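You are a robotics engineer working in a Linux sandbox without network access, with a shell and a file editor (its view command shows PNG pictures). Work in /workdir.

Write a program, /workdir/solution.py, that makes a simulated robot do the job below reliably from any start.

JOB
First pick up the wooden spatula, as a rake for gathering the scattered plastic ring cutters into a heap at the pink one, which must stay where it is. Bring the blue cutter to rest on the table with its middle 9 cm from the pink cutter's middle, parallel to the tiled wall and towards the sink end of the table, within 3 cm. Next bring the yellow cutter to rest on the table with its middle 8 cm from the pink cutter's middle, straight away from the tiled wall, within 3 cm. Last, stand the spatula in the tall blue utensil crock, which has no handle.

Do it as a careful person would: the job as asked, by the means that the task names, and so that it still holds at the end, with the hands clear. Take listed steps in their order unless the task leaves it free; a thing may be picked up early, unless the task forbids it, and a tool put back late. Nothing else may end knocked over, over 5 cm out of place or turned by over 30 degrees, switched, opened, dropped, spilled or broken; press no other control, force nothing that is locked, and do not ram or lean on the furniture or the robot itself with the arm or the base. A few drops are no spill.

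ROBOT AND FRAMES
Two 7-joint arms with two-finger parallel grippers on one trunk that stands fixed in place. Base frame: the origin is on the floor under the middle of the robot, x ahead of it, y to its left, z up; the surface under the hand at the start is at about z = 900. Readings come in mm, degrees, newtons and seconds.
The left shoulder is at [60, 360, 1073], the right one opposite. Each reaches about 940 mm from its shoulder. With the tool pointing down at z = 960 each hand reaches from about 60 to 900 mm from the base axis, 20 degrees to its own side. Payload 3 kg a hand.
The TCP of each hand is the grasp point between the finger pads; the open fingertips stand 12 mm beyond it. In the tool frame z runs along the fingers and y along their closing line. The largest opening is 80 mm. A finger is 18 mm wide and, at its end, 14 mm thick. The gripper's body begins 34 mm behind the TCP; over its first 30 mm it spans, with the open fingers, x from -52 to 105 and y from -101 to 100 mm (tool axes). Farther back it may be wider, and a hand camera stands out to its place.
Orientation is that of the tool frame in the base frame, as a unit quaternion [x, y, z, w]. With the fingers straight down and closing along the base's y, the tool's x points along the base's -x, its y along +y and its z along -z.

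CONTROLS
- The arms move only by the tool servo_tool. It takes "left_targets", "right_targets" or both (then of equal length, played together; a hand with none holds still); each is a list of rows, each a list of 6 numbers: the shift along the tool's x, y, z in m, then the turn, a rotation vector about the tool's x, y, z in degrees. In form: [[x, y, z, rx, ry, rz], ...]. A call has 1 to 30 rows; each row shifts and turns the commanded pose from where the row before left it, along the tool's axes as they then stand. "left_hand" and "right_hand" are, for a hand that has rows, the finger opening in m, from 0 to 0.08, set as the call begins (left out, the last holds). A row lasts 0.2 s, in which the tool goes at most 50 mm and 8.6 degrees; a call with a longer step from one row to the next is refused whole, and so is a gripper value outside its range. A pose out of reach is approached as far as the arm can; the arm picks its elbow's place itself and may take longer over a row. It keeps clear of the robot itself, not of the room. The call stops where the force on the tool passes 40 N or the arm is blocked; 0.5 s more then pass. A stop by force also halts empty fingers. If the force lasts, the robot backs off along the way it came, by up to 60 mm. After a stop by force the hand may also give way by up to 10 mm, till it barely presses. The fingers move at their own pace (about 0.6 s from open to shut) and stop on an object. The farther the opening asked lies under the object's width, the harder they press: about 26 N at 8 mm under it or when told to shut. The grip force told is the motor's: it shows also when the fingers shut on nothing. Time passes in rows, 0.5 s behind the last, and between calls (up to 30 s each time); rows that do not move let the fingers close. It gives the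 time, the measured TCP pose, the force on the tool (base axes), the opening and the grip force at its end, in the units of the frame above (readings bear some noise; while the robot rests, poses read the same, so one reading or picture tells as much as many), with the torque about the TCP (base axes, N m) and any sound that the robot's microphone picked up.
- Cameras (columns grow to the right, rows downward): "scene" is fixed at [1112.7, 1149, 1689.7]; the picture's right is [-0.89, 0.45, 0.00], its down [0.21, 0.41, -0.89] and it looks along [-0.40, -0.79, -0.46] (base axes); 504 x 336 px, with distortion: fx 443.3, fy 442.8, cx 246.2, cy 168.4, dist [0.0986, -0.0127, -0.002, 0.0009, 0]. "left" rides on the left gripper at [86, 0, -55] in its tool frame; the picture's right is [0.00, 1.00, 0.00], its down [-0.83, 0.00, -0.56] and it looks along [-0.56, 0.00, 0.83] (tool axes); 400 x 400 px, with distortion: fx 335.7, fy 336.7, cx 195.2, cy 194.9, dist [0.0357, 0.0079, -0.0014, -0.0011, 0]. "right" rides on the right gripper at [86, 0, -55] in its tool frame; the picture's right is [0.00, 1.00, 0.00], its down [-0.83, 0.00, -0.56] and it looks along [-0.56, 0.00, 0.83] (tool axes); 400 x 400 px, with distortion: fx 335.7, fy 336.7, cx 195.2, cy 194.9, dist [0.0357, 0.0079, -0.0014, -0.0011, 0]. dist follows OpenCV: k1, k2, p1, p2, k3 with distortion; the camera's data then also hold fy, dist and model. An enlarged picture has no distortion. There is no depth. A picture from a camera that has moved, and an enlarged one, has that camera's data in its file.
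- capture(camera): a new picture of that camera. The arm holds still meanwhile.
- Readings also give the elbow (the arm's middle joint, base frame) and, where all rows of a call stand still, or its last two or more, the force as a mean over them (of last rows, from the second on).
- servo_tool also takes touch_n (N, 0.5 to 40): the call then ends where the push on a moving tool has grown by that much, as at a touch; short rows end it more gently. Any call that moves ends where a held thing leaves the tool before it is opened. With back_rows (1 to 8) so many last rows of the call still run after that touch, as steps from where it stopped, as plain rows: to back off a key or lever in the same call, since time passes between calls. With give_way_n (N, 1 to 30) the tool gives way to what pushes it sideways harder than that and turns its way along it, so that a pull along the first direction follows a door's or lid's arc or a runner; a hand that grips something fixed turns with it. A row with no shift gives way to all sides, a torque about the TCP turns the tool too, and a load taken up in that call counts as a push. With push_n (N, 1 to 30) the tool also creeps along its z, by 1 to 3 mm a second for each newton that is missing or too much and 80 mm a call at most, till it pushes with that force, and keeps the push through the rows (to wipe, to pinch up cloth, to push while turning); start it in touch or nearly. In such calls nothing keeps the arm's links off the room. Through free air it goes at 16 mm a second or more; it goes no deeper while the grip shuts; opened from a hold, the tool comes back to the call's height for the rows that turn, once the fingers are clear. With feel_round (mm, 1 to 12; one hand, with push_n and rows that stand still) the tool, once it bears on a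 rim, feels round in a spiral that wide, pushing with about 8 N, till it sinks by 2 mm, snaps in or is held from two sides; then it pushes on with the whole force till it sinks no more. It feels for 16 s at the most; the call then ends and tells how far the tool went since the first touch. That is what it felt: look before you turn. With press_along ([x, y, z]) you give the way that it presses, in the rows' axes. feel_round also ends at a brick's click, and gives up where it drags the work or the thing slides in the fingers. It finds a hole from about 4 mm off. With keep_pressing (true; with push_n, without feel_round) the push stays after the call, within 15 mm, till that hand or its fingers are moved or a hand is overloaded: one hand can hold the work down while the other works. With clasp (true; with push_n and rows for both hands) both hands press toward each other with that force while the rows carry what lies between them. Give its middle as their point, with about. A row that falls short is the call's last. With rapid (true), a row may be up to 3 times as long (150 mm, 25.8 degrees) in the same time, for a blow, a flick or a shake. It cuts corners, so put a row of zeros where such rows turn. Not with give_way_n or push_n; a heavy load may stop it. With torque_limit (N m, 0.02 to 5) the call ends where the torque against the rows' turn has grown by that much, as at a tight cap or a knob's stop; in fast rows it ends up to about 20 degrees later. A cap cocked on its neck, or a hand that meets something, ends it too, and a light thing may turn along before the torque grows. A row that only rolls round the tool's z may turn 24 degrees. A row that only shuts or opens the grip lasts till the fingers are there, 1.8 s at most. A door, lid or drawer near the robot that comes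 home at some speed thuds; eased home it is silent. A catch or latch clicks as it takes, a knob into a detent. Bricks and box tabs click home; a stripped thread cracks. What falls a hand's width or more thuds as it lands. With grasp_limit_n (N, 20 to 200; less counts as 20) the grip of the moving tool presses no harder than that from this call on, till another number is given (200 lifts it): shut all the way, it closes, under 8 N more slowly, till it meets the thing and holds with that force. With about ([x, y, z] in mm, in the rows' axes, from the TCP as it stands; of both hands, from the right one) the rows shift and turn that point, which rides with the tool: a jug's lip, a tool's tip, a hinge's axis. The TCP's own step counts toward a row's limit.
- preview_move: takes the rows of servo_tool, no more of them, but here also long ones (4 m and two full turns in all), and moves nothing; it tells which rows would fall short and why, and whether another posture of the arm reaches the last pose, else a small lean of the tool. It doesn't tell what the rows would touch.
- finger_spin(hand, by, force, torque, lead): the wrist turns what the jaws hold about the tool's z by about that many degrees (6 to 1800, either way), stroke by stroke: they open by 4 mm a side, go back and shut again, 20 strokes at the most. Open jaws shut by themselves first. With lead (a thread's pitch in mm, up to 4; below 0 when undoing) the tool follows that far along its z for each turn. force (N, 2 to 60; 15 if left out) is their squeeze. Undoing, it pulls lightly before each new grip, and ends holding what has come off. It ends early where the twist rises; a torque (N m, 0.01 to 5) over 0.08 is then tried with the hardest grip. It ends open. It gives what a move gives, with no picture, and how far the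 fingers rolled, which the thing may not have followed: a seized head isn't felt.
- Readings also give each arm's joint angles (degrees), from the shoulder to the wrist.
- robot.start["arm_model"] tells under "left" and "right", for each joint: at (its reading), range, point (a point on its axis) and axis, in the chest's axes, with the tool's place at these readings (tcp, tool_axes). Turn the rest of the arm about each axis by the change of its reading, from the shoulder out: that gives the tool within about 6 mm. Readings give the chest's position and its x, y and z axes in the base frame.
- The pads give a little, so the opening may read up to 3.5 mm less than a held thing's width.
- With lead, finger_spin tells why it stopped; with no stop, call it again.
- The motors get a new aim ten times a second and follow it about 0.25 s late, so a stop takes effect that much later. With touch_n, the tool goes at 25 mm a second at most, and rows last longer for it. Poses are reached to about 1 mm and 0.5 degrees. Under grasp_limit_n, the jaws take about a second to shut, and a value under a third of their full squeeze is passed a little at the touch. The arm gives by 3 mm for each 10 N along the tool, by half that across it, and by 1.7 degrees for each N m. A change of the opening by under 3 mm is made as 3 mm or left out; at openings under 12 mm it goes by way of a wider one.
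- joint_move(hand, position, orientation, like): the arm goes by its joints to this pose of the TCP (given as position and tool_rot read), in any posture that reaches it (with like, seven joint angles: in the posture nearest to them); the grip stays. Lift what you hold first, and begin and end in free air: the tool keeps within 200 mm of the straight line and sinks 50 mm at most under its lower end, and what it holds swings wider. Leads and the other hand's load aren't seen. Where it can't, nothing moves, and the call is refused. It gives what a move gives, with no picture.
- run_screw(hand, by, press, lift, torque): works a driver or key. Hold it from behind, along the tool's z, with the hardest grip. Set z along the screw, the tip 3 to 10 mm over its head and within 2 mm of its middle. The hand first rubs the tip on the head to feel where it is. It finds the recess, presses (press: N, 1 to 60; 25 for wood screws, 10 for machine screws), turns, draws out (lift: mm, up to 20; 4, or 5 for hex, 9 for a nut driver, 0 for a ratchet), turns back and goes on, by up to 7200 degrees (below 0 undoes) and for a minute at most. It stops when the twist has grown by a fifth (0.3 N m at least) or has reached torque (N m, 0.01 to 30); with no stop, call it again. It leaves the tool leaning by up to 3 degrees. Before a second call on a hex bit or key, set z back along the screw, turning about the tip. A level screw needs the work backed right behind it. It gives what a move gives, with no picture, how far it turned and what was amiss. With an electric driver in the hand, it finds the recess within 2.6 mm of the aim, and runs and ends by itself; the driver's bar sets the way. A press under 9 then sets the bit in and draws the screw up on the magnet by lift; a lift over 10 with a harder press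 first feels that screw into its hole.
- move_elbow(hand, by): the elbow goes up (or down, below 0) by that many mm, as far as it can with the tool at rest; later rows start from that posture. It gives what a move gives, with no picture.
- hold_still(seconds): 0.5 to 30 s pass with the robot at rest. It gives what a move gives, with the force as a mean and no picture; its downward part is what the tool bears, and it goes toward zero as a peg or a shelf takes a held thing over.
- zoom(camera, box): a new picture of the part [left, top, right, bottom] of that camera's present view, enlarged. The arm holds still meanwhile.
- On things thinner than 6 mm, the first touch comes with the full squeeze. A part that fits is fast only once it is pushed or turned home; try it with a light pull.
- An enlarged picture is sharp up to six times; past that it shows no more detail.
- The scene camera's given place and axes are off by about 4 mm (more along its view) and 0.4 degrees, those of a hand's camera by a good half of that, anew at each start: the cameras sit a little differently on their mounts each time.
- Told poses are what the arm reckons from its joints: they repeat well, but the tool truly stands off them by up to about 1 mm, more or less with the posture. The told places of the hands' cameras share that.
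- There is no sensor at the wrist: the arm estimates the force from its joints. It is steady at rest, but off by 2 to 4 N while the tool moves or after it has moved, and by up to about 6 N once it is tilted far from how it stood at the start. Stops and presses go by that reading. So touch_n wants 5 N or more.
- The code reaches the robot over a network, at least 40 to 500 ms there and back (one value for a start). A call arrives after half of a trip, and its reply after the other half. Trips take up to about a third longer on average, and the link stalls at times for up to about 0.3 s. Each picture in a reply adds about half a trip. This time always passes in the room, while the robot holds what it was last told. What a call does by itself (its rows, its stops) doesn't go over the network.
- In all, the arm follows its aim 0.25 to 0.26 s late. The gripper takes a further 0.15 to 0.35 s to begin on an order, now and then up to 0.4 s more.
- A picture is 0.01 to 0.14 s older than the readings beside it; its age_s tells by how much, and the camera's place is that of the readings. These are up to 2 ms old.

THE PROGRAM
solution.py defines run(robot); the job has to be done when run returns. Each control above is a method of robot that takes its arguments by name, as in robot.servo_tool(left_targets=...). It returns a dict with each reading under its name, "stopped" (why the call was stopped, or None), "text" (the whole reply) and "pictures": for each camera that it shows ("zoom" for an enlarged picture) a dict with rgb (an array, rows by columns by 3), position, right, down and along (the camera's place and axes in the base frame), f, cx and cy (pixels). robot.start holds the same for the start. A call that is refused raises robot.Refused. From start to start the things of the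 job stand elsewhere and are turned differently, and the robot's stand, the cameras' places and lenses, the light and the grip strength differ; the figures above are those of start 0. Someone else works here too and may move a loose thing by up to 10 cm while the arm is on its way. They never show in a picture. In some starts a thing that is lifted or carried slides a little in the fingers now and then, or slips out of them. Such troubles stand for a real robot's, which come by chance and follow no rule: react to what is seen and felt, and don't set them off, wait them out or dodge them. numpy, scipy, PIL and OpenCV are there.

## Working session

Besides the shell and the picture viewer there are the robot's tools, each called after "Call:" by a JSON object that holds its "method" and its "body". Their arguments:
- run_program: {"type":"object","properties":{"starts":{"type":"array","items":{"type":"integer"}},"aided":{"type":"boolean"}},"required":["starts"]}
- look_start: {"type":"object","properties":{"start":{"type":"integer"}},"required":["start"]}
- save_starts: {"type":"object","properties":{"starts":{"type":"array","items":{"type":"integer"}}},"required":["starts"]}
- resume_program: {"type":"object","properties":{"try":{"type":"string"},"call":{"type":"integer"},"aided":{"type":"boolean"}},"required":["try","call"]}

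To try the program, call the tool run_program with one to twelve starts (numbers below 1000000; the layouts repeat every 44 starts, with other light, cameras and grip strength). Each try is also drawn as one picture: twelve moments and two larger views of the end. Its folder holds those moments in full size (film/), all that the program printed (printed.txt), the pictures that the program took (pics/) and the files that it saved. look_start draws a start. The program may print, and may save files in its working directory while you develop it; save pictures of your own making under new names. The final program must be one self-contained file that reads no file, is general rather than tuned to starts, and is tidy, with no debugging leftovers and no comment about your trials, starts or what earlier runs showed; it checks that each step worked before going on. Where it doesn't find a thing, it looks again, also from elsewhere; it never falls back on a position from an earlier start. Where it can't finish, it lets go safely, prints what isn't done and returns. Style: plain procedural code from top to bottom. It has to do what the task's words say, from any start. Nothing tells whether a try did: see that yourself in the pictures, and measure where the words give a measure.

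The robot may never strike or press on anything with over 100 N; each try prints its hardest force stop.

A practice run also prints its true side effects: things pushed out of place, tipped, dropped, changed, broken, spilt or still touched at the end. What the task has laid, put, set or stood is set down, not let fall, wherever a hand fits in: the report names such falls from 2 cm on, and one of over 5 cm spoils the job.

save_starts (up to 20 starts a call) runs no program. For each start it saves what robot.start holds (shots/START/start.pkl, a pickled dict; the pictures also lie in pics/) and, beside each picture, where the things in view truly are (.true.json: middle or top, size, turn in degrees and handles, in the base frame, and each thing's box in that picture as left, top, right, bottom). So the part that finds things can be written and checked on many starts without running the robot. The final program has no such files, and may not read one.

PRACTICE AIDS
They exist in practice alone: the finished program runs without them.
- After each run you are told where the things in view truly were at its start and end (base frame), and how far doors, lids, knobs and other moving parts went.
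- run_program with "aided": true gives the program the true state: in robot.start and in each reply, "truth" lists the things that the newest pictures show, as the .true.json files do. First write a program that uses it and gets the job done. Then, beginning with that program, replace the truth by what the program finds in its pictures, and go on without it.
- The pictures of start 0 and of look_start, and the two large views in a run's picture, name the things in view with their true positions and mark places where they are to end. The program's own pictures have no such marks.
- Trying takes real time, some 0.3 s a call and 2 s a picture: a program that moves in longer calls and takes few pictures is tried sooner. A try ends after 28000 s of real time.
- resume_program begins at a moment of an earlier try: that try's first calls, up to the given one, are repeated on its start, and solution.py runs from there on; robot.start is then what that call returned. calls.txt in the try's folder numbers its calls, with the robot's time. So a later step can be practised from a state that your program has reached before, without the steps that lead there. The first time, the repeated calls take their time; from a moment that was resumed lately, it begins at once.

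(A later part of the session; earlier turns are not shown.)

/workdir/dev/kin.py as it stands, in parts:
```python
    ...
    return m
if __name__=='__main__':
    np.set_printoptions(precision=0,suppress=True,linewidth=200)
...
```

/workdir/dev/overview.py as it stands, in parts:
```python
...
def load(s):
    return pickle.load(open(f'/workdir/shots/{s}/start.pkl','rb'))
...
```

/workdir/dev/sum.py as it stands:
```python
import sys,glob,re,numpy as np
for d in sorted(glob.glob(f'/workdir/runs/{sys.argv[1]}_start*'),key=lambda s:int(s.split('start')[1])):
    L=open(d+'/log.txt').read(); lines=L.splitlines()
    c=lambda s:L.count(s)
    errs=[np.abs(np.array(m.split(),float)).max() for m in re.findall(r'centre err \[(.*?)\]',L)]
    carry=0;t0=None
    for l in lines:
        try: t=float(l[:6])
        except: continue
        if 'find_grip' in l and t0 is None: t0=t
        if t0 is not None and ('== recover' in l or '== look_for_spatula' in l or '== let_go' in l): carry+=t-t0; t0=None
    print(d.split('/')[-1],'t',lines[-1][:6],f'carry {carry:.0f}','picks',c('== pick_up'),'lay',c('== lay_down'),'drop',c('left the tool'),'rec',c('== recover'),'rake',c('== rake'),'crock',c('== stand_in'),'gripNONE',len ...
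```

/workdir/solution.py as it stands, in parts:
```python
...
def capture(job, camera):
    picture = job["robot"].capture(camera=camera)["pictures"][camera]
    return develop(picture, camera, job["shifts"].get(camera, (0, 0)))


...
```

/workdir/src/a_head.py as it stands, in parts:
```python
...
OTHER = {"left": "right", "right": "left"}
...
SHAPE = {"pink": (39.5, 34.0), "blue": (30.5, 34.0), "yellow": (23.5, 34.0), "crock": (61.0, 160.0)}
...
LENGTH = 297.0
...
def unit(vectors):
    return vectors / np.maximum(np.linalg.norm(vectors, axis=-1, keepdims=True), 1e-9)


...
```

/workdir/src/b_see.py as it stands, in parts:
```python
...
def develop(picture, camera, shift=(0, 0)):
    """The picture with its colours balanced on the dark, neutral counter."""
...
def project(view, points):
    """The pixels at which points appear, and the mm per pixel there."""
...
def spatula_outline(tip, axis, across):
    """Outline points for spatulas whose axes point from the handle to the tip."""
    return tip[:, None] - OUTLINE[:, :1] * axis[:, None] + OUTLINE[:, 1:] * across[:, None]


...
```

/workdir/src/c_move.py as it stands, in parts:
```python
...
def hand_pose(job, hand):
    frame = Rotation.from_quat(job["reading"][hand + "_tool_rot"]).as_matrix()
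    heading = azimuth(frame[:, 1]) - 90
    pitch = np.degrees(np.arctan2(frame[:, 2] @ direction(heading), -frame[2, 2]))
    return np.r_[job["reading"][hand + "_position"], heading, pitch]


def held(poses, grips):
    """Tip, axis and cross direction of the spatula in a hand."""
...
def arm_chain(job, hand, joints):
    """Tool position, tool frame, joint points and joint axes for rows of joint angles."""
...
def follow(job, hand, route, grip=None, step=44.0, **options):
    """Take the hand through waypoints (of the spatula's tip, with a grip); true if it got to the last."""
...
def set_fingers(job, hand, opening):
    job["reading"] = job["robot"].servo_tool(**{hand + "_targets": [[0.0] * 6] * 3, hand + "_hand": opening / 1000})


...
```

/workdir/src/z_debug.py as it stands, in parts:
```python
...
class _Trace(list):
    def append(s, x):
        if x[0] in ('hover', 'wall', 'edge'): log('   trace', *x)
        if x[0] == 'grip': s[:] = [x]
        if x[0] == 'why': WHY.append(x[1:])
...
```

```bash
cd /workdir && cat > dev/off.py <<'EOF'
"""offline harness: load sources, build a job for a layout and a posture"""
import glob,pickle,numpy as np
G={'TRACE':[]}
exec(''.join(open(f).read() for f in sorted(glob.glob('/workdir/src/[a-y]_*.py'))),G)
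globals().update(G)
np.set_printoptions(precision=0,suppress=True,linewidth=200)
LAY=pickle.load(open('/workdir/dev/layouts.pkl','rb'))
def make_job(n):
    st=pickle.load(open(f'/workdir/shots/{n}/start.pkl','rb')); L=LAY[n]
    arms={h:{k:np.array(v,float) for k,v in st['arm_model'][h].items()} for h in OTHER}
    for a in arms.values(): a['axis']=unit(a['axis'])
    u=np.r_[L['u'][:2],0]; v=np.r_[L['v'][:2],0]
    counter=dict(origin=np.r_[L['table'][:2],900.],sinkward=u,away=v,end=295.,front=585.)
    job=dict(reading=dict(st),arms=arms,shifts={},counter=counter,things={k:np.r_[L[k][:2],900.] for k in SHAPE},holder=None,grip=None,spatula=None,placed={'pink'},due=set(),elbows={})
    job['pink_home']=job['things']['pink']
    return job
def set_joints(job,hand,q):
    p,f,_,_=arm_chain(job,hand,np.array([q],float)); R=job['reading']
    R[hand+'_joint angles']=list(q); R[hand+'_position']=p[0].tolist(); R[hand+'_tool_rot']=Rotation.from_matrix(f[0]).as_quat().tolist()
EOF
python3 - <<'EOF'
import sys; sys.path.insert(0,'/workdir/dev')
from off import *
j=make_job(0)
for h in OTHER:
    a=j['arms'][h]; print(h,a['at'],a['point'],np.round(a['axis'],2).tolist(),a['tcp'],a['range'].tolist())
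    print(np.linalg.norm(a['tcp']-a['point'][5]), np.linalg.norm(a['point'][3]-a['point'][1]), np.linalg.norm(a['point'][5]-a['point'][3]))
print(j['reading']['chest position'])
for s in list(range(20))+list(range(44,50)):
    st=pickle.load(open(f'/workdir/shots/{s}/start.pkl','rb')); p=st['pictures']['scene']; L=LAY[s%44]
    v=develop(p,'scene'); px,sc=project(v,np.array([[*L['crock'][:2],1060],[*L['pink'][:2],900]]))
    print(s,np.array(p['position']),round(p['f']),px.ravel(),np.round(sc,1).tolist(),st['chest position'])
EOF
```

```text
left [  5.  -4.   7.  84.   1. 100.  12.] [[ 60. 360.   0.]
 [ 60. 360.   0.]
 [ 38. 362. 315.]
 [118. 344. 321.]
 [474. 266. 469.]
 [474. 266. 469.]
 [559. 247. 362.]] [[0.0, 0.0, -1.0], [0.09, 1.0, 0.0], [0.07, -0.01, -1.0], [0.21, 0.98, 0.01], [-0.96, 0.21, -0.17], [0.21, 0.98, 0.0], [0.0, -0.0, 1.0]] [559. 247. 262.] [[-164.0, 164.0], [-99.0, 99.0], [-164.0, 164.0], [6.0, 174.0], [-164.0, 164.0], [-33.0, 179.0], [-209.0, 119.0]]
224.95664026651886 326.5836186951207 392.77348433925624
right [ 4. -1.  2. 89.  0. 92.  6.] [[  60. -360.    0.]
 [  60. -360.    0.]
 [  54. -360.  316.]
 [ 136. -352.  317.]
 [ 516. -310.  411.]
 [ 516. -310.  411.]
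 [ 603. -301.  304.]] [[0.0, 0.0, 1.0], [-0.08, 1.0, 0.0], [-0.02, -0.0, 1.0], [-0.11, 0.99, -0.0], [0.99, 0.11, 0.03], [-0.11, 0.99, -0.0], [-0.0, -0.0, -1.0]] [ 603. -301.  204.] [[-164.0, 164.0], [-99.0, 99.0], [-164.0, 164.0], [6.0, 174.0], [-164.0, 164.0], [-33.0, 179.0], [-209.0, 119.0]]
224.89135154558528 326.5995407222735 392.85511324151037
[-0.1, 0.0, 1073.1]
0 [1113. 1149. 1690.] 443 [229. 241. 217. 191.] [2.3, 3.5] [-0.1, 0.0, 1073.1]
1 [ 122.  744. 1514.] 385 [ 96. 184. 253. 206.] [2.5, 3.0] [-0.0, -0.1, 1073.1]
2 [ 557.  904. 1311.] 327 [162. 189. 202. 223.] [2.4, 3.0] [-0.0, 0.1, 1073.0]
3 [ 200.  857. 1604.] 301 [ 89. 209. 255. 190.] [2.9, 4.0] [-0.1, -0.0, 1073.0]
4 [1188.  901. 1462.] 385 [196. 264. 234. 205.] [1.7, 3.1] [-0.0, 0.0, 1073.0]
5 [  67. 1488. 1475.] 443 [222. 218. 213. 198.] [2.5, 3.9] [-0.1, -0.0, 1073.1]
6 [1237.  712. 1420.] 443 [253. 265. 242. 237.] [1.6, 2.6] [-0.1, -0.1, 1073.0]
7 [  71. 1043. 1445.] 443 [202. 239. 189. 185.] [1.7, 3.2] [0.0, 0.0, 1073.1]
8 [  67. -896. 1357.] 328 [193. 138. 199. 212.] [4.3, 3.3] [0.1, -0.1, 1072.9]
9 [-120.  998. 1353.] 443 [ 96. 192. 243. 228.] [2.7, 3.2] [0.1, -0.0, 1072.9]
10 [ -82. 1084. 1376.] 443 [112. 206. 224. 236.] [2.5, 3.1] [-0.2, 0.2, 1073.0]
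11 [ 612.  979. 1396.] 373 [126. 222. 186. 219.] [1.9, 2.9] [-0.2, 0.1, 1073.0]
12 [1135.  840. 1551.] 440 [230. 255. 206. 216.] [1.7, 2.6] [-0.2, -0.1, 1072.9]
13 [ 799.  877. 1439.] 406 [137. 254. 219. 202.] [1.6, 2.9] [-0.2, -0.1, 1073.0]
14 [ 563.  924. 1430.] 374 [103. 218. 231. 202.] [2.0, 3.1] [0.2, 0.0, 1072.9]
15 [ 142.  807. 1461.] 301 [ 96. 201. 251. 199.] [2.7, 3.8] [0.0, 0.1, 1072.8]
16 [1692.  455. 1533.] 443 [350. 237. 186. 238.] [2.1, 2.8] [-0.2, 0.0, 1073.0]
17 [ 388. 1232. 1407.] 443 [251. 241. 180. 207.] [1.9, 3.3] [-0.1, -0.1, 1073.1]
18 [ 321. 1153. 1382.] 443 [181. 190. 231. 221.] [2.6, 3.2] [-0.0, 0.1, 1073.1]
19 [ 834. 1043. 1502.] 400 [130. 254. 231. 205.] [1.9, 3.1] [-0.0, -0.0, 1073.2]
44 [ 362.  892. 1334.] 347 [ 85. 242. 241. 228.] [1.8, 3.2] [-0.0, 0.1, 1073.0]
45 [ 295.  875. 1429.] 366 [ 90. 196. 239. 208.] [2.4, 3.2] [0.1, 0.0, 1073.0]
46 [ 188.  724. 1458.] 434 [129. 172. 204. 211.] [2.0, 2.4] [0.0, -0.1, 1073.1]
47 [1194. 1452. 1437.] 443 [190. 234. 205. 214.] [2.2, 3.5] [-0.1, -0.1, 1073.0]
48 [ 195. -969. 1354.] 350 [213. 125. 193. 204.] [4.5, 3.2] [0.0, -0.1, 1073.0]
49 [1040. 1178. 1415.] 347 [359. 218. 216. 217.] [2.8, 4.1] [0.1, -0.0, 1072.9]
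```

```bash
cd /workdir && cat > dev/t_grip.py <<'EOF'
import sys; sys.path.insert(0,'/workdir/dev')
from off import *
import cv2
def load(pattern):
    out=[]
    for d in sorted(glob.glob('/workdir/runs/'+pattern)):
        try: gs=pickle.load(open(d+'/grips.pkl','rb'))
        except Exception: continue
        for i,g in enumerate(gs): g['run']=d.split('/')[-1]; g['i']=i; out.append(g)
    return out
def view_of(g):
    p=dict(g['pic']); p['rgb']=cv2.imdecode(p['rgb'],1); v=develop(p,g['camera']); v['lens']=g['lens']; return v,p['rgb']
def err(g,grip):
    if g['truth'] is None or grip is None: return np.nan
    tip,axis,_=held(g['pose'],grip); return np.linalg.norm(tip-axis*LENGTH/2-g['truth']['centre'])
def tile(g,grips,size=260,text=''):
    v,rgb=view_of(g); tip,axis,_=held(g['pose'],g['prior']); c,sc=project(v,tip-130*axis); r=max(190/sc,40)
    k=size/(2*r); M=np.array([[k,0,-k*(c[0]-r)],[0,k,-k*(c[1]-r)]]); im=cv2.warpAffine(rgb,M,(size,size),flags=cv2.INTER_CUBIC)
    for gr,col in zip(grips,[(255,0,0),(0,255,0),(0,255,255)]):
        if gr is None: continue
        for p in project(v,spatula_outline(*held(g['pose'],gr[None]))[0])[0]:
            x,y=M@[*p,1]
            if 0<=x<size and 0<=y<size: im[int(y),int(x)]=col
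    cv2.putText(im,f"{g['run'][9:]}:{g['i']} {text}",(2,12),0,0.4,(255,255,0),1); return im
def sheet(tiles,out,cols=5):
    tiles=tiles+[tiles[0]*0]*(-len(tiles)%cols)
    cv2.imwrite(out,np.vstack([np.hstack(tiles[i:i+cols]) for i in range(0,len(tiles),cols)])[...,::-1])
if __name__=='__main__':
    gs=load('013_*'); print(len(gs)); print(gs[0]['truth'])
    bad=[g for g in gs if g['fit'][1]<0.58 or err(g,g['fit'][0])>9]
    print(len(bad)); 
    pick=[];last=None
    for g in bad:
        key=(g['run'],tuple(np.round(g['pose']/20)),tuple(np.round(np.array(g['pic']['position'])/20)))
        if key!=last: pick.append(g)
        last=key
    print(len(pick))
    sheet([tile(g,[g['fit'][0]],text=f"{g['fit'][1]:.2f} {g['fit'][2]:.2f} e{err(g,g['fit'][0]):.0f}") for g in pick[::max(1,len(pick)//25)][:30]],'/workdir/dev/m.png',6)
EOF
python3 dev/t_grip.py
```

```text
359
{'name': 'wooden spatula', 'centre': [528.0, 63.0, 981.0], 'size': [297.0, 57.0, 11.0], 'yaw': -155.0, 'tilt': 0, 'foot_top_z': [975.0, 988.0], 'handles': [[584.0, 88.0, 981.0]]}
32
27
```

View /workdir/dev/m.png

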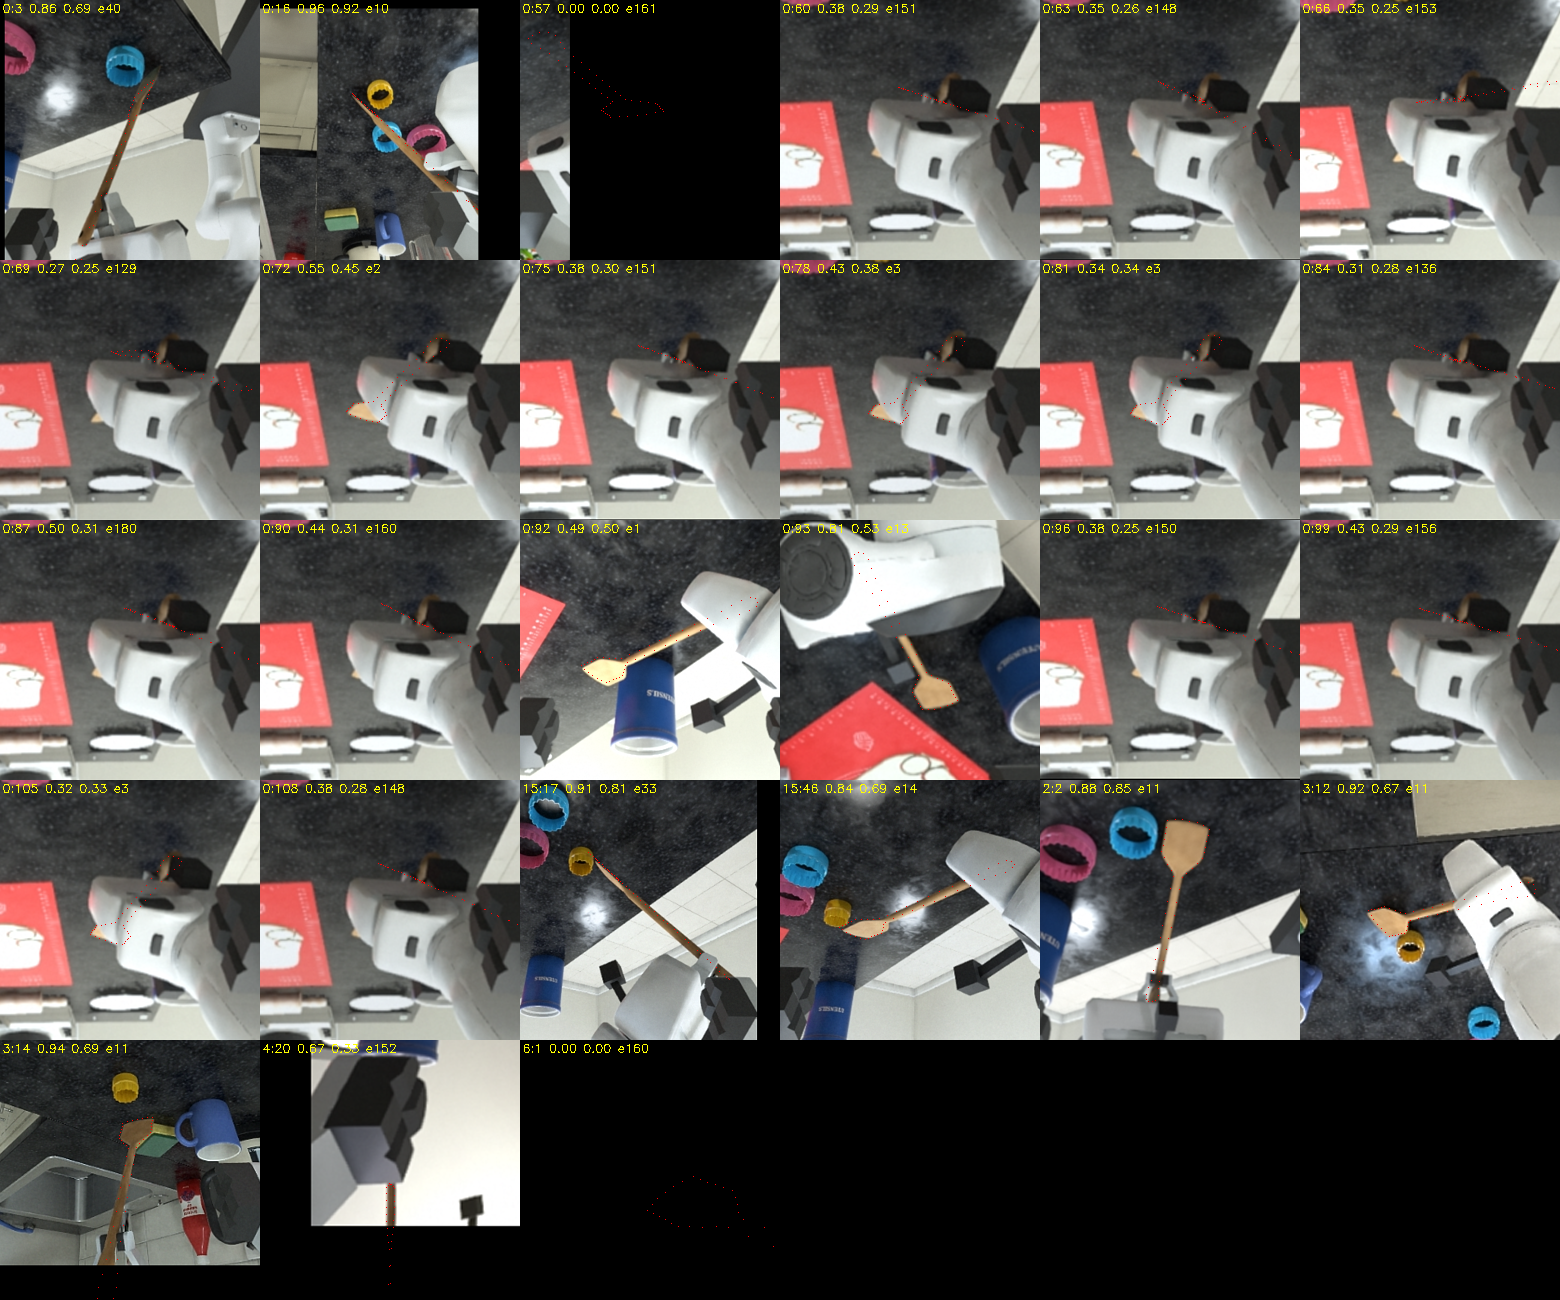

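```bash
cd /workdir && grep -H -B2 "left the tool" runs/01[1-3]_start*/log.txt | grep follow | cut -c6-250 | head -24; echo; grep -H "FAIL" runs/013_start*/log.txt | grep -v "touch" | grep -v "left the tool" | cut -c6-290 | head -12; python3 dev/sum.py 013
```

```text
011_start1/log.txt-  55.8    follow 0.00s left FAIL to [ 558.  140.  910. -131.  -41.] at [ 558.  140.  915. -132.  -41.] q [ 89.  24. -58. 132. -37.  35. -67.] F [ 1. -2. -1.] w 48.1 touch stopped in row 9 (left hand): the force on the tool cha
011_start1/log.txt-  56.5    follow 0.00s left ok to [ 558.  140.  916. -132.  -41.] at [ 558.  140.  916. -132.  -41.] q [ 89.  24. -58. 132. -37.  35. -67.] F [ 1. -2. -1.] w 48.1   
011_start1/log.txt:  59.7    follow 0.00s left FAIL to [ 558.  140.  991. -132.  -41.] at [ 558.  139.  991. -132.  -40.] q [ 96.  10. -64. 130. -44.  47. -68.] F [-0. -3. -1.] w 0.0  stopped in row 4 (left hand): the held thing left the tool; t
013_start0/log.txt- 436.1    follow 0.00s left FAIL to [ 613.  124.  909. -150.  -40.] at [ 613.  124.  915. -150.  -40.] q [ 13.  18.  15. 124. -73.  39. -63.] F [ 0. -2.  0.] w 48.1 touch stopped in row 10 (left hand): the force on the tool ch
013_start0/log.txt- 436.9    follow 0.00s left ok to [ 613.  124.  916. -150.  -40.] at [ 613.  124.  916. -150.  -40.] q [ 13.  18.  15. 124. -73.  39. -63.] F [-0. -1. -1.] w 48.1   
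013_start0/log.txt: 440.0    follow 0.00s left FAIL to [ 613.  124.  991. -150.  -40.] at [ 614.  125.  991. -150.  -40.] q [ 12.  10.  17. 124. -62.  41. -74.] F [ 0.  0. -1.] w 0.0  stopped in row 4 (left hand): the held thing left the tool; t
013_start0/log.txt- 513.4    follow 0.00s left FAIL to [ 615.  126.  909. -150.  -40.] at [ 614.  126.  915. -149.  -40.] q [ 15.  18.  13. 124. -72.  38. -63.] F [ 0. -1. -1.] w 48.1 touch stopped in row 10 (left hand): the force on the tool ch
013_start0/log.txt- 514.2    follow 0.00s left ok to [ 614.  126.  916. -149.  -40.] at [ 615.  126.  915. -149.  -40.] q [ 15.  18.  13. 124. -72.  38. -63.] F [ 0. -1. -1.] w 48.1   
013_start0/log.txt: 517.2    follow 0.00s left FAIL to [ 615.  127.  991. -150.  -40.] at [ 615.  127.  990. -150.  -40.] q [ 13.  10.  15. 125. -62.  41. -75.] F [-1. -1. -2.] w 0.0  stopped in row 4 (left hand): the held thing left the tool; t
013_start0/log.txt- 589.9    follow 0.00s left FAIL to [ 613.  124.  909. -150.  -40.] at [ 614.  124.  915. -151.  -40.] q [ 16.  18.  12. 124. -73.  38. -63.] F [-1. -2. -2.] w 48.1 touch stopped in row 10 (left hand): the force on the tool ch
013_start0/log.txt- 590.7    follow 0.00s left ok to [ 614.  124.  916. -151.  -40.] at [ 613.  125.  915. -151.  -40.] q [ 16.  18.  12. 124. -73.  38. -63.] F [-1. -1. -0.] w 48.1   
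013_start0/log.txt: 593.9    follow 0.00s left FAIL to [ 613.  125.  991. -151.  -40.] at [ 613.  125.  990. -151.  -40.] q [ 14.  10.  14. 125. -63.  40. -75.] F [ 0.  0. -1.] w 0.0  stopped in row 4 (left hand): the held thing left the tool; t
013_start0/log.txt- 608.2    follow 0.00s left FAIL to [ 597.  124.  909. -153.  -40.] at [ 597.  123.  915. -153.  -40.] q [ 15.  16.  13. 127. -75.  36. -63.] F [-0. -0.  0.] w 48.1 touch stopped in row 10 (left hand): the force on the tool ch
013_start0/log.txt- 608.9    follow 0.00s left ok to [ 597.  123.  916. -153.  -40.] at [ 597.  123.  916. -153.  -40.] q [ 15.  16.  13. 127. -75.  36. -63.] F [-1. -1. -0.] w 48.1   
013_start0/log.txt: 612.1    follow 0.00s left FAIL to [ 597.  124.  991. -153.  -40.] at [ 597.  124.  989. -153.  -40.] q [ 14.   7.  15. 128. -64.  39. -74.] F [-1.  1. -2.] w 0.0  stopped in row 4 (left hand): the held thing left the tool; t
013_start0/log.txt- 837.4    follow 0.00s left FAIL to [ 614.  125.  909. -150.  -40.] at [ 614.  125.  915. -150.  -40.] q [ 17.  18.  11. 124. -72.  38. -64.] F [-2. -2. -1.] w 47.9 touch stopped in row 10 (left hand): the force on the tool ch
013_start0/log.txt- 838.2    follow 0.00s left ok to [ 614.  125.  916. -150.  -40.] at [ 614.  125.  915. -150.  -40.] q [ 17.  18.  11. 124. -72.  38. -64.] F [-3. -2. -1.] w 48.1   
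013_start0/log.txt: 841.1    follow 0.00s left FAIL to [ 614.  125.  991. -150.  -40.] at [ 614.  126.  983. -150.  -40.] q [ 16.  10.  13. 125. -63.  40. -74.] F [-1.  0. -1.] w 0.0  stopped in row 4 (left hand): the held thing left the tool; t
013_start0/log.txt- 973.5    follow 0.00s left FAIL to [ 611.  122.  909. -150.  -40.] at [ 611.  122.  915. -150.  -40.] q [ 17.  18.  11. 124. -72.  38. -64.] F [-2. -2. -1.] w 48.1 touch stopped in row 10 (left hand): the force on the tool ch
013_start0/log.txt- 974.2    follow 0.00s left ok to [ 611.  122.  916. -150.  -40.] at [ 611.  124.  916. -150.  -40.] q [ 17.  18.  11. 124. -72.  38. -63.] F [-3. -1. -3.] w 48.1   
013_start0/log.txt: 977.2    follow 0.00s left FAIL to [ 611.  123.  991. -150.  -40.] at [ 611.  123.  988. -150.  -40.] q [ 16.  10.  13. 125. -62.  40. -74.] F [-3. -1. -2.] w 0.0  stopped in row 4 (left hand): the held thing left the tool; t
013_start2/log.txt-  61.1    follow 0.00s left FAIL to [721. 312. 909.  45. -40.] at [720. 312. 915.  44. -40.] q [-14.  52.  16.  64.  14.  94.  42.] F [-0.  2.  4.] w 48.0 touch stopped in row 10 (left hand): the force on the tool changed by a
013_start2/log.txt-  62.0    follow 0.00s left ok to [720. 312. 916.  44. -40.] at [721. 312. 916.  44. -40.] q [-14.  52.  16.  64.  14.  94.  42.] F [-0.  1.  3.] w 48.0   
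013_start2/log.txt:  65.6    follow 0.00s left FAIL to [720. 312. 991.  45. -40.] at [721. 312. 990.  44. -40.] q [-14.  49.  17.  60.  15. 102.  44.] F [-0. -1.  1.] w 0.0  stopped in row 4 (left hand): the held thing left the tool; the comman 

013_start0/log.txt:  74.8    follow 0.00s right FAIL to [ 235. -130. 1265.    0.   17.] at [ 234. -139. 1265.    3.   17.] q [-18. -80.  31. 136.  34. 101.   2.] F [ 1. -1. -1.] w 79.9   
013_start0/log.txt: 107.7    follow 0.00s right FAIL to [ 266. -128. 1324.  -40.    4.] at [ 271. -155. 1320.  -31.    5.] q [-40. -69.  32. 117.  33. 119.  25.] F [ 2. -1. -0.] w 79.9   
013_start2/log.txt: 229.3    follow 0.00s right FAIL to [ 499.   66. 1036.   90.  -41.] at [ 500.   65. 1026.   90.  -41.] q [ 32.  39.  30.  74. -38. 109. -28.] F [ 2. -2.  1.] w 48.2   
013_start4/log.txt: 170.6    follow 0.00s left FAIL to [628. 128. 931.  60. -33.] at [ 866.  326. 1280.   18.   46.] q [ 26.  29. -30.  68.  -5.  44.  25.] F [ 2. -0. -2.] w 0.0  stopped in row 7 (left hand): the force on the tool passed its limit a 
013_start6/log.txt:  70.3    follow 0.00s right FAIL to [ 608. -209. 1228.  140.   17.] at [ 488. -104. 1222.   82.   17.] q [ 47. -19. -18. 119.   8.  68. -55.] F [1. 2. 0.] w 80.0   
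013_start0 t 1038.2 carry 570 picks 27 lay 21 drop 6 rec 0 rake 51 crock 21 gripNONE 20 planNONE 21 FAIL 2 err [ 2. 40.] 
013_start2 t  308.1 carry 120 picks 6 lay 2 drop 3 rec 1 rake 15 crock 4 gripNONE 0 planNONE 2 FAIL 1 err [3. 9.] 
013_start3 t  996.2 carry 454 picks 34 lay 31 drop 2 rec 0 rake 26 crock 30 gripNONE 0 planNONE 31 FAIL 0 err [ 3. 11.] 
013_start4 t  186.6 carry 103 picks 2 lay 1 drop 0 rec 1 rake 18 crock 2 gripNONE 0 planNONE 3 FAIL 1 err [  3. 149.] 
013_start6 t  266.9 carry 157 picks 2 lay 1 drop 0 rec 0 rake 24 crock 2 gripNONE 1 planNONE 1 FAIL 1 err [2. 4.] 
013_start15 t  873.6 carry 407 picks 34 lay 34 drop 0 rec 0 rake 18 crock 34 gripNONE 0 planNONE 34 FAIL 0 err [ 4. 29.] 
```

```bash
cd /workdir && ls runs/013_start2 | head; awk 'NR>=30 && NR<=44' runs/013_start2/calls.txt | cut -c1-200; grep -n "left the tool" runs/013_start2/log.txt | cut -c1-200; grep -n "left the tool" runs/013_start3/log.txt | cut -c1-200; grep -n "find_grip" runs/013_start2/log.txt | cut -c1-70 | awk '{printf "%s %s %s %s | ", $2,$6,$7,$8}'
```

```text
calls.txt
film
film.png
grips.pkl
log.txt
pics
printed.txt
solution.py
30 58.1 s capture
31 61.1 s servo_tool
32 62.0 s servo_tool
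33 63.9 s servo_tool
34 65.6 s servo_tool
35 67.5 s servo_tool
36 67.7 s capture
37 71.1 s servo_tool
38 71.3 s capture
39 73.4 s servo_tool
40 76.8 s servo_tool
41 77.0 s capture
42 77.3 s capture
43 80.4 s servo_tool
44 81.3 s servo_tool
60:  65.6    follow 0.00s left FAIL to [720. 312. 991.  45. -40.] at [721. 312. 990.  44. -40.] q [-14.  49.  17.  60.  15. 102.  44.] F [-0. -1.  1.] w 0.0  stopped in row 4 (left hand): the held thi
102: 102.0    follow 0.00s left FAIL to [564. -57. 907.  70.  -6.] at [ 635.  141. 1037.   70.   -6.] q [ -4.  15.  26. 106.  -0.  61.  91.] F [ 0.  0. -0.] w 0.0  stopped in row 10 (left hand): the h
291: 251.6    follow 0.00s left FAIL to [ 499.   67.  991. -269.  -40.] at [ 499.   68.  990. -269.  -40.] q [ 22.  -1.   6. 138.  62.  40.  70.] F [-1.  1.  1.] w 0.0  stopped in row 4 (left hand): t
815: 630.1    follow 0.00s left FAIL to [ 519. -105.  991. -180.  -40.] at [ 518. -105.  991. -180.  -40.] q [ 30.  17.  20. 116. -66.  38. -81.] F [-1. -1.  2.] w 0.0  stopped in row 4 (left hand): t
1049: 809.7    follow 0.00s left FAIL to [ 520. -108.  991. -178.  -40.] at [ 520. -108.  974. -178.  -40.] q [ 31.  19.  20. 115. -67.  39. -78.] F [-1. -3.  1.] w 0.0  stopped in row 4 (left hand): 
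84.5 [239. 49. 4.] | 90.3 [242. 51. 0.] | 98.4 [242. 54. -0.] | 132.7 [129. 47. 15.] | 168.0 [230. 45. -3.] | 171.3 [233. 36. 8.] | 178.1 [237. 36. -5.] | 185.1 [233. 37. -1.] | 188.8 [236. 38. -1.] | 191.1 [236. 38. -2.] | 196.0 [240. 39. -3.] | 203.9 [238. 38. -11.] | 206.3 [239. 39. -9.] | 213.5 [244. 39. -7.] | 215.2 [240. 38. -8.] | 218.2 [243. 38. -7.] | 218.2 [242. 38. -7.] | 265.3 [238. 49. 17.] | 265.3 [238. 49. 17.] | 273.1 [237. 46. 0.] | 275.1 [237. 46. 3.] | 
```

```bash
cd /workdir && cat src/a_head.py src/b_see.py src/c_move.py > solution.py && cat >> solution.py <<'EOF'
TRACE=[]
def run(robot):
    job={"robot":robot,"reading":robot.start}
    def show(t):
        r=job["reading"]; print(t,r["clock"],np.round(hand_pose(job,"left")),r["left_gripper_width"],r["left_grip_force"],(r["stopped"] or "")[:60],[(x["centre"],x["tilt"]) for x in r.get("truth") or [] if "spat" in x["name"]])
    show("start"); set_fingers(job,"left",0); show("shut")
    job["reading"]=robot.hold_still(seconds=2); show("wait")
    for i in range(10):
        follow(job,"left",hand_pose(job,"left")[None]+(0,0,10,0,0),step=5.0); show("up")
        if i in (0,3): 
            c=robot.capture(camera="left"); print([(x["centre"],x["tilt"]) for x in c.get("truth") or [] if "spat" in x["name"]])
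EOF
```

```text
(no output)
```

Call:
{"method": "resume_program", "body": {"try": "013_start2", "call": 32, "aided": true}}

```text
start 2: the program ran to its end; ended at 80 s after 14 calls; force stops 0; side effects: none; picture: runs/014_start2/film.png
truly, at the start (base frame, mm): wooden spatula middle [655.0, 245.0, 906.0], turned -135.0 degrees; round dough cutter middle [528.0, -52.0, 917.0], turned -36.0 degrees; table right end top [870.0, -247.0, 900.0], turned -135.0 degrees; small dough cutter middle [571.0, -214.0, 917.0], turned 131.0 degrees; table front strip top [1022.0, 534.0, 900.0], turned -135.0 degrees; utensil crock middle [773.0, 169.0, 980.0], turned -37.0 degrees
truly, at the end (base frame, mm): wooden spatula middle [663.0, 254.0, 906.0], turned -135.0 degrees; round dough cutter middle [528.0, -52.0, 917.0], turned -36.0 degrees; small dough cutter middle [571.0, -214.0, 917.0], turned 131.0 degrees; utensil crock middle [773.0, 169.0, 980.0], turned -37.0 degrees; large dough cutter middle [704.0, 5.0, 917.0], turned -135.0 degrees; dough scrap middle [1101.0, 320.0, 904.0]; dough round middle [1110.0, 285.0, 905.0]
truly, parts that move: kettle switch turns from 0 (shut) to 14 (open) degrees: 0 at the start, 0 to 0 on the way, 0 at the end; kettle lid turns from 0 (shut) to 82 (open) degrees: -0 at the start, -0 to -0 on the way, -0 at the end; right table cupboard door turns from 0 (shut) to 108 (open) degrees: 0 at the start, 0 to 0 on the way, 0 at the end
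start 62.0 [721. 312. 916.  44. -40.] 48.0 0.0  [([655.0, 245.0, 906.0], 0)]
shut 63.9 [721. 312. 916.  45. -40.] 11.3 28.7  [([654.0, 246.0, 906.0], 1)]
wait 66.6 [721. 312. 916.  45. -40.] 11.3 29.0  [([654.0, 246.0, 906.0], 1)]
up 67.9 [721. 312. 926.  45. -40.] 11.3 29.3  [([654.0, 246.0, 916.0], 2)]
[([654.0, 246.0, 916.0], 2)]
up 69.5 [721. 312. 936.  45. -40.] 11.3 28.7  [([654.0, 246.0, 925.0], 2)]
up 70.8 [721. 312. 946.  45. -40.] 11.3 29.1  [([654.0, 246.0, 935.0], 2)]
up 72.2 [720. 313. 956.  45. -40.] 11.3 29.4  [([653.0, 247.0, 945.0], 2)]
[([653.0, 247.0, 945.0], 2)]
up 73.7 [721. 313. 965.  44. -40.] 11.3 28.9  [([654.0, 247.0, 955.0], 1)]
up 75.0 [722. 313. 975.  45. -40.] 11.3 29.1  [([654.0, 247.0, 965.0], 1)]
up 76.2 [721. 313. 985.  45. -40.] 0.0 20.9 stopped in row 3 (left hand): the held thing left the tool;  [([664.0, 254.0, 906.0], 17)]
up 77.5 [721. 313. 995.  45. -40.] 0.0 20.3  [([663.0, 254.0, 906.0], 20)]
up 78.8 [ 721.  313. 1005.   45.  -40.] 0.0 20.3  [([663.0, 254.0, 906.0], 20)]
up 80.1 [ 721.  313. 1015.   45.  -40.] 0.0 20.3  [([663.0, 254.0, 906.0], 20)]
```

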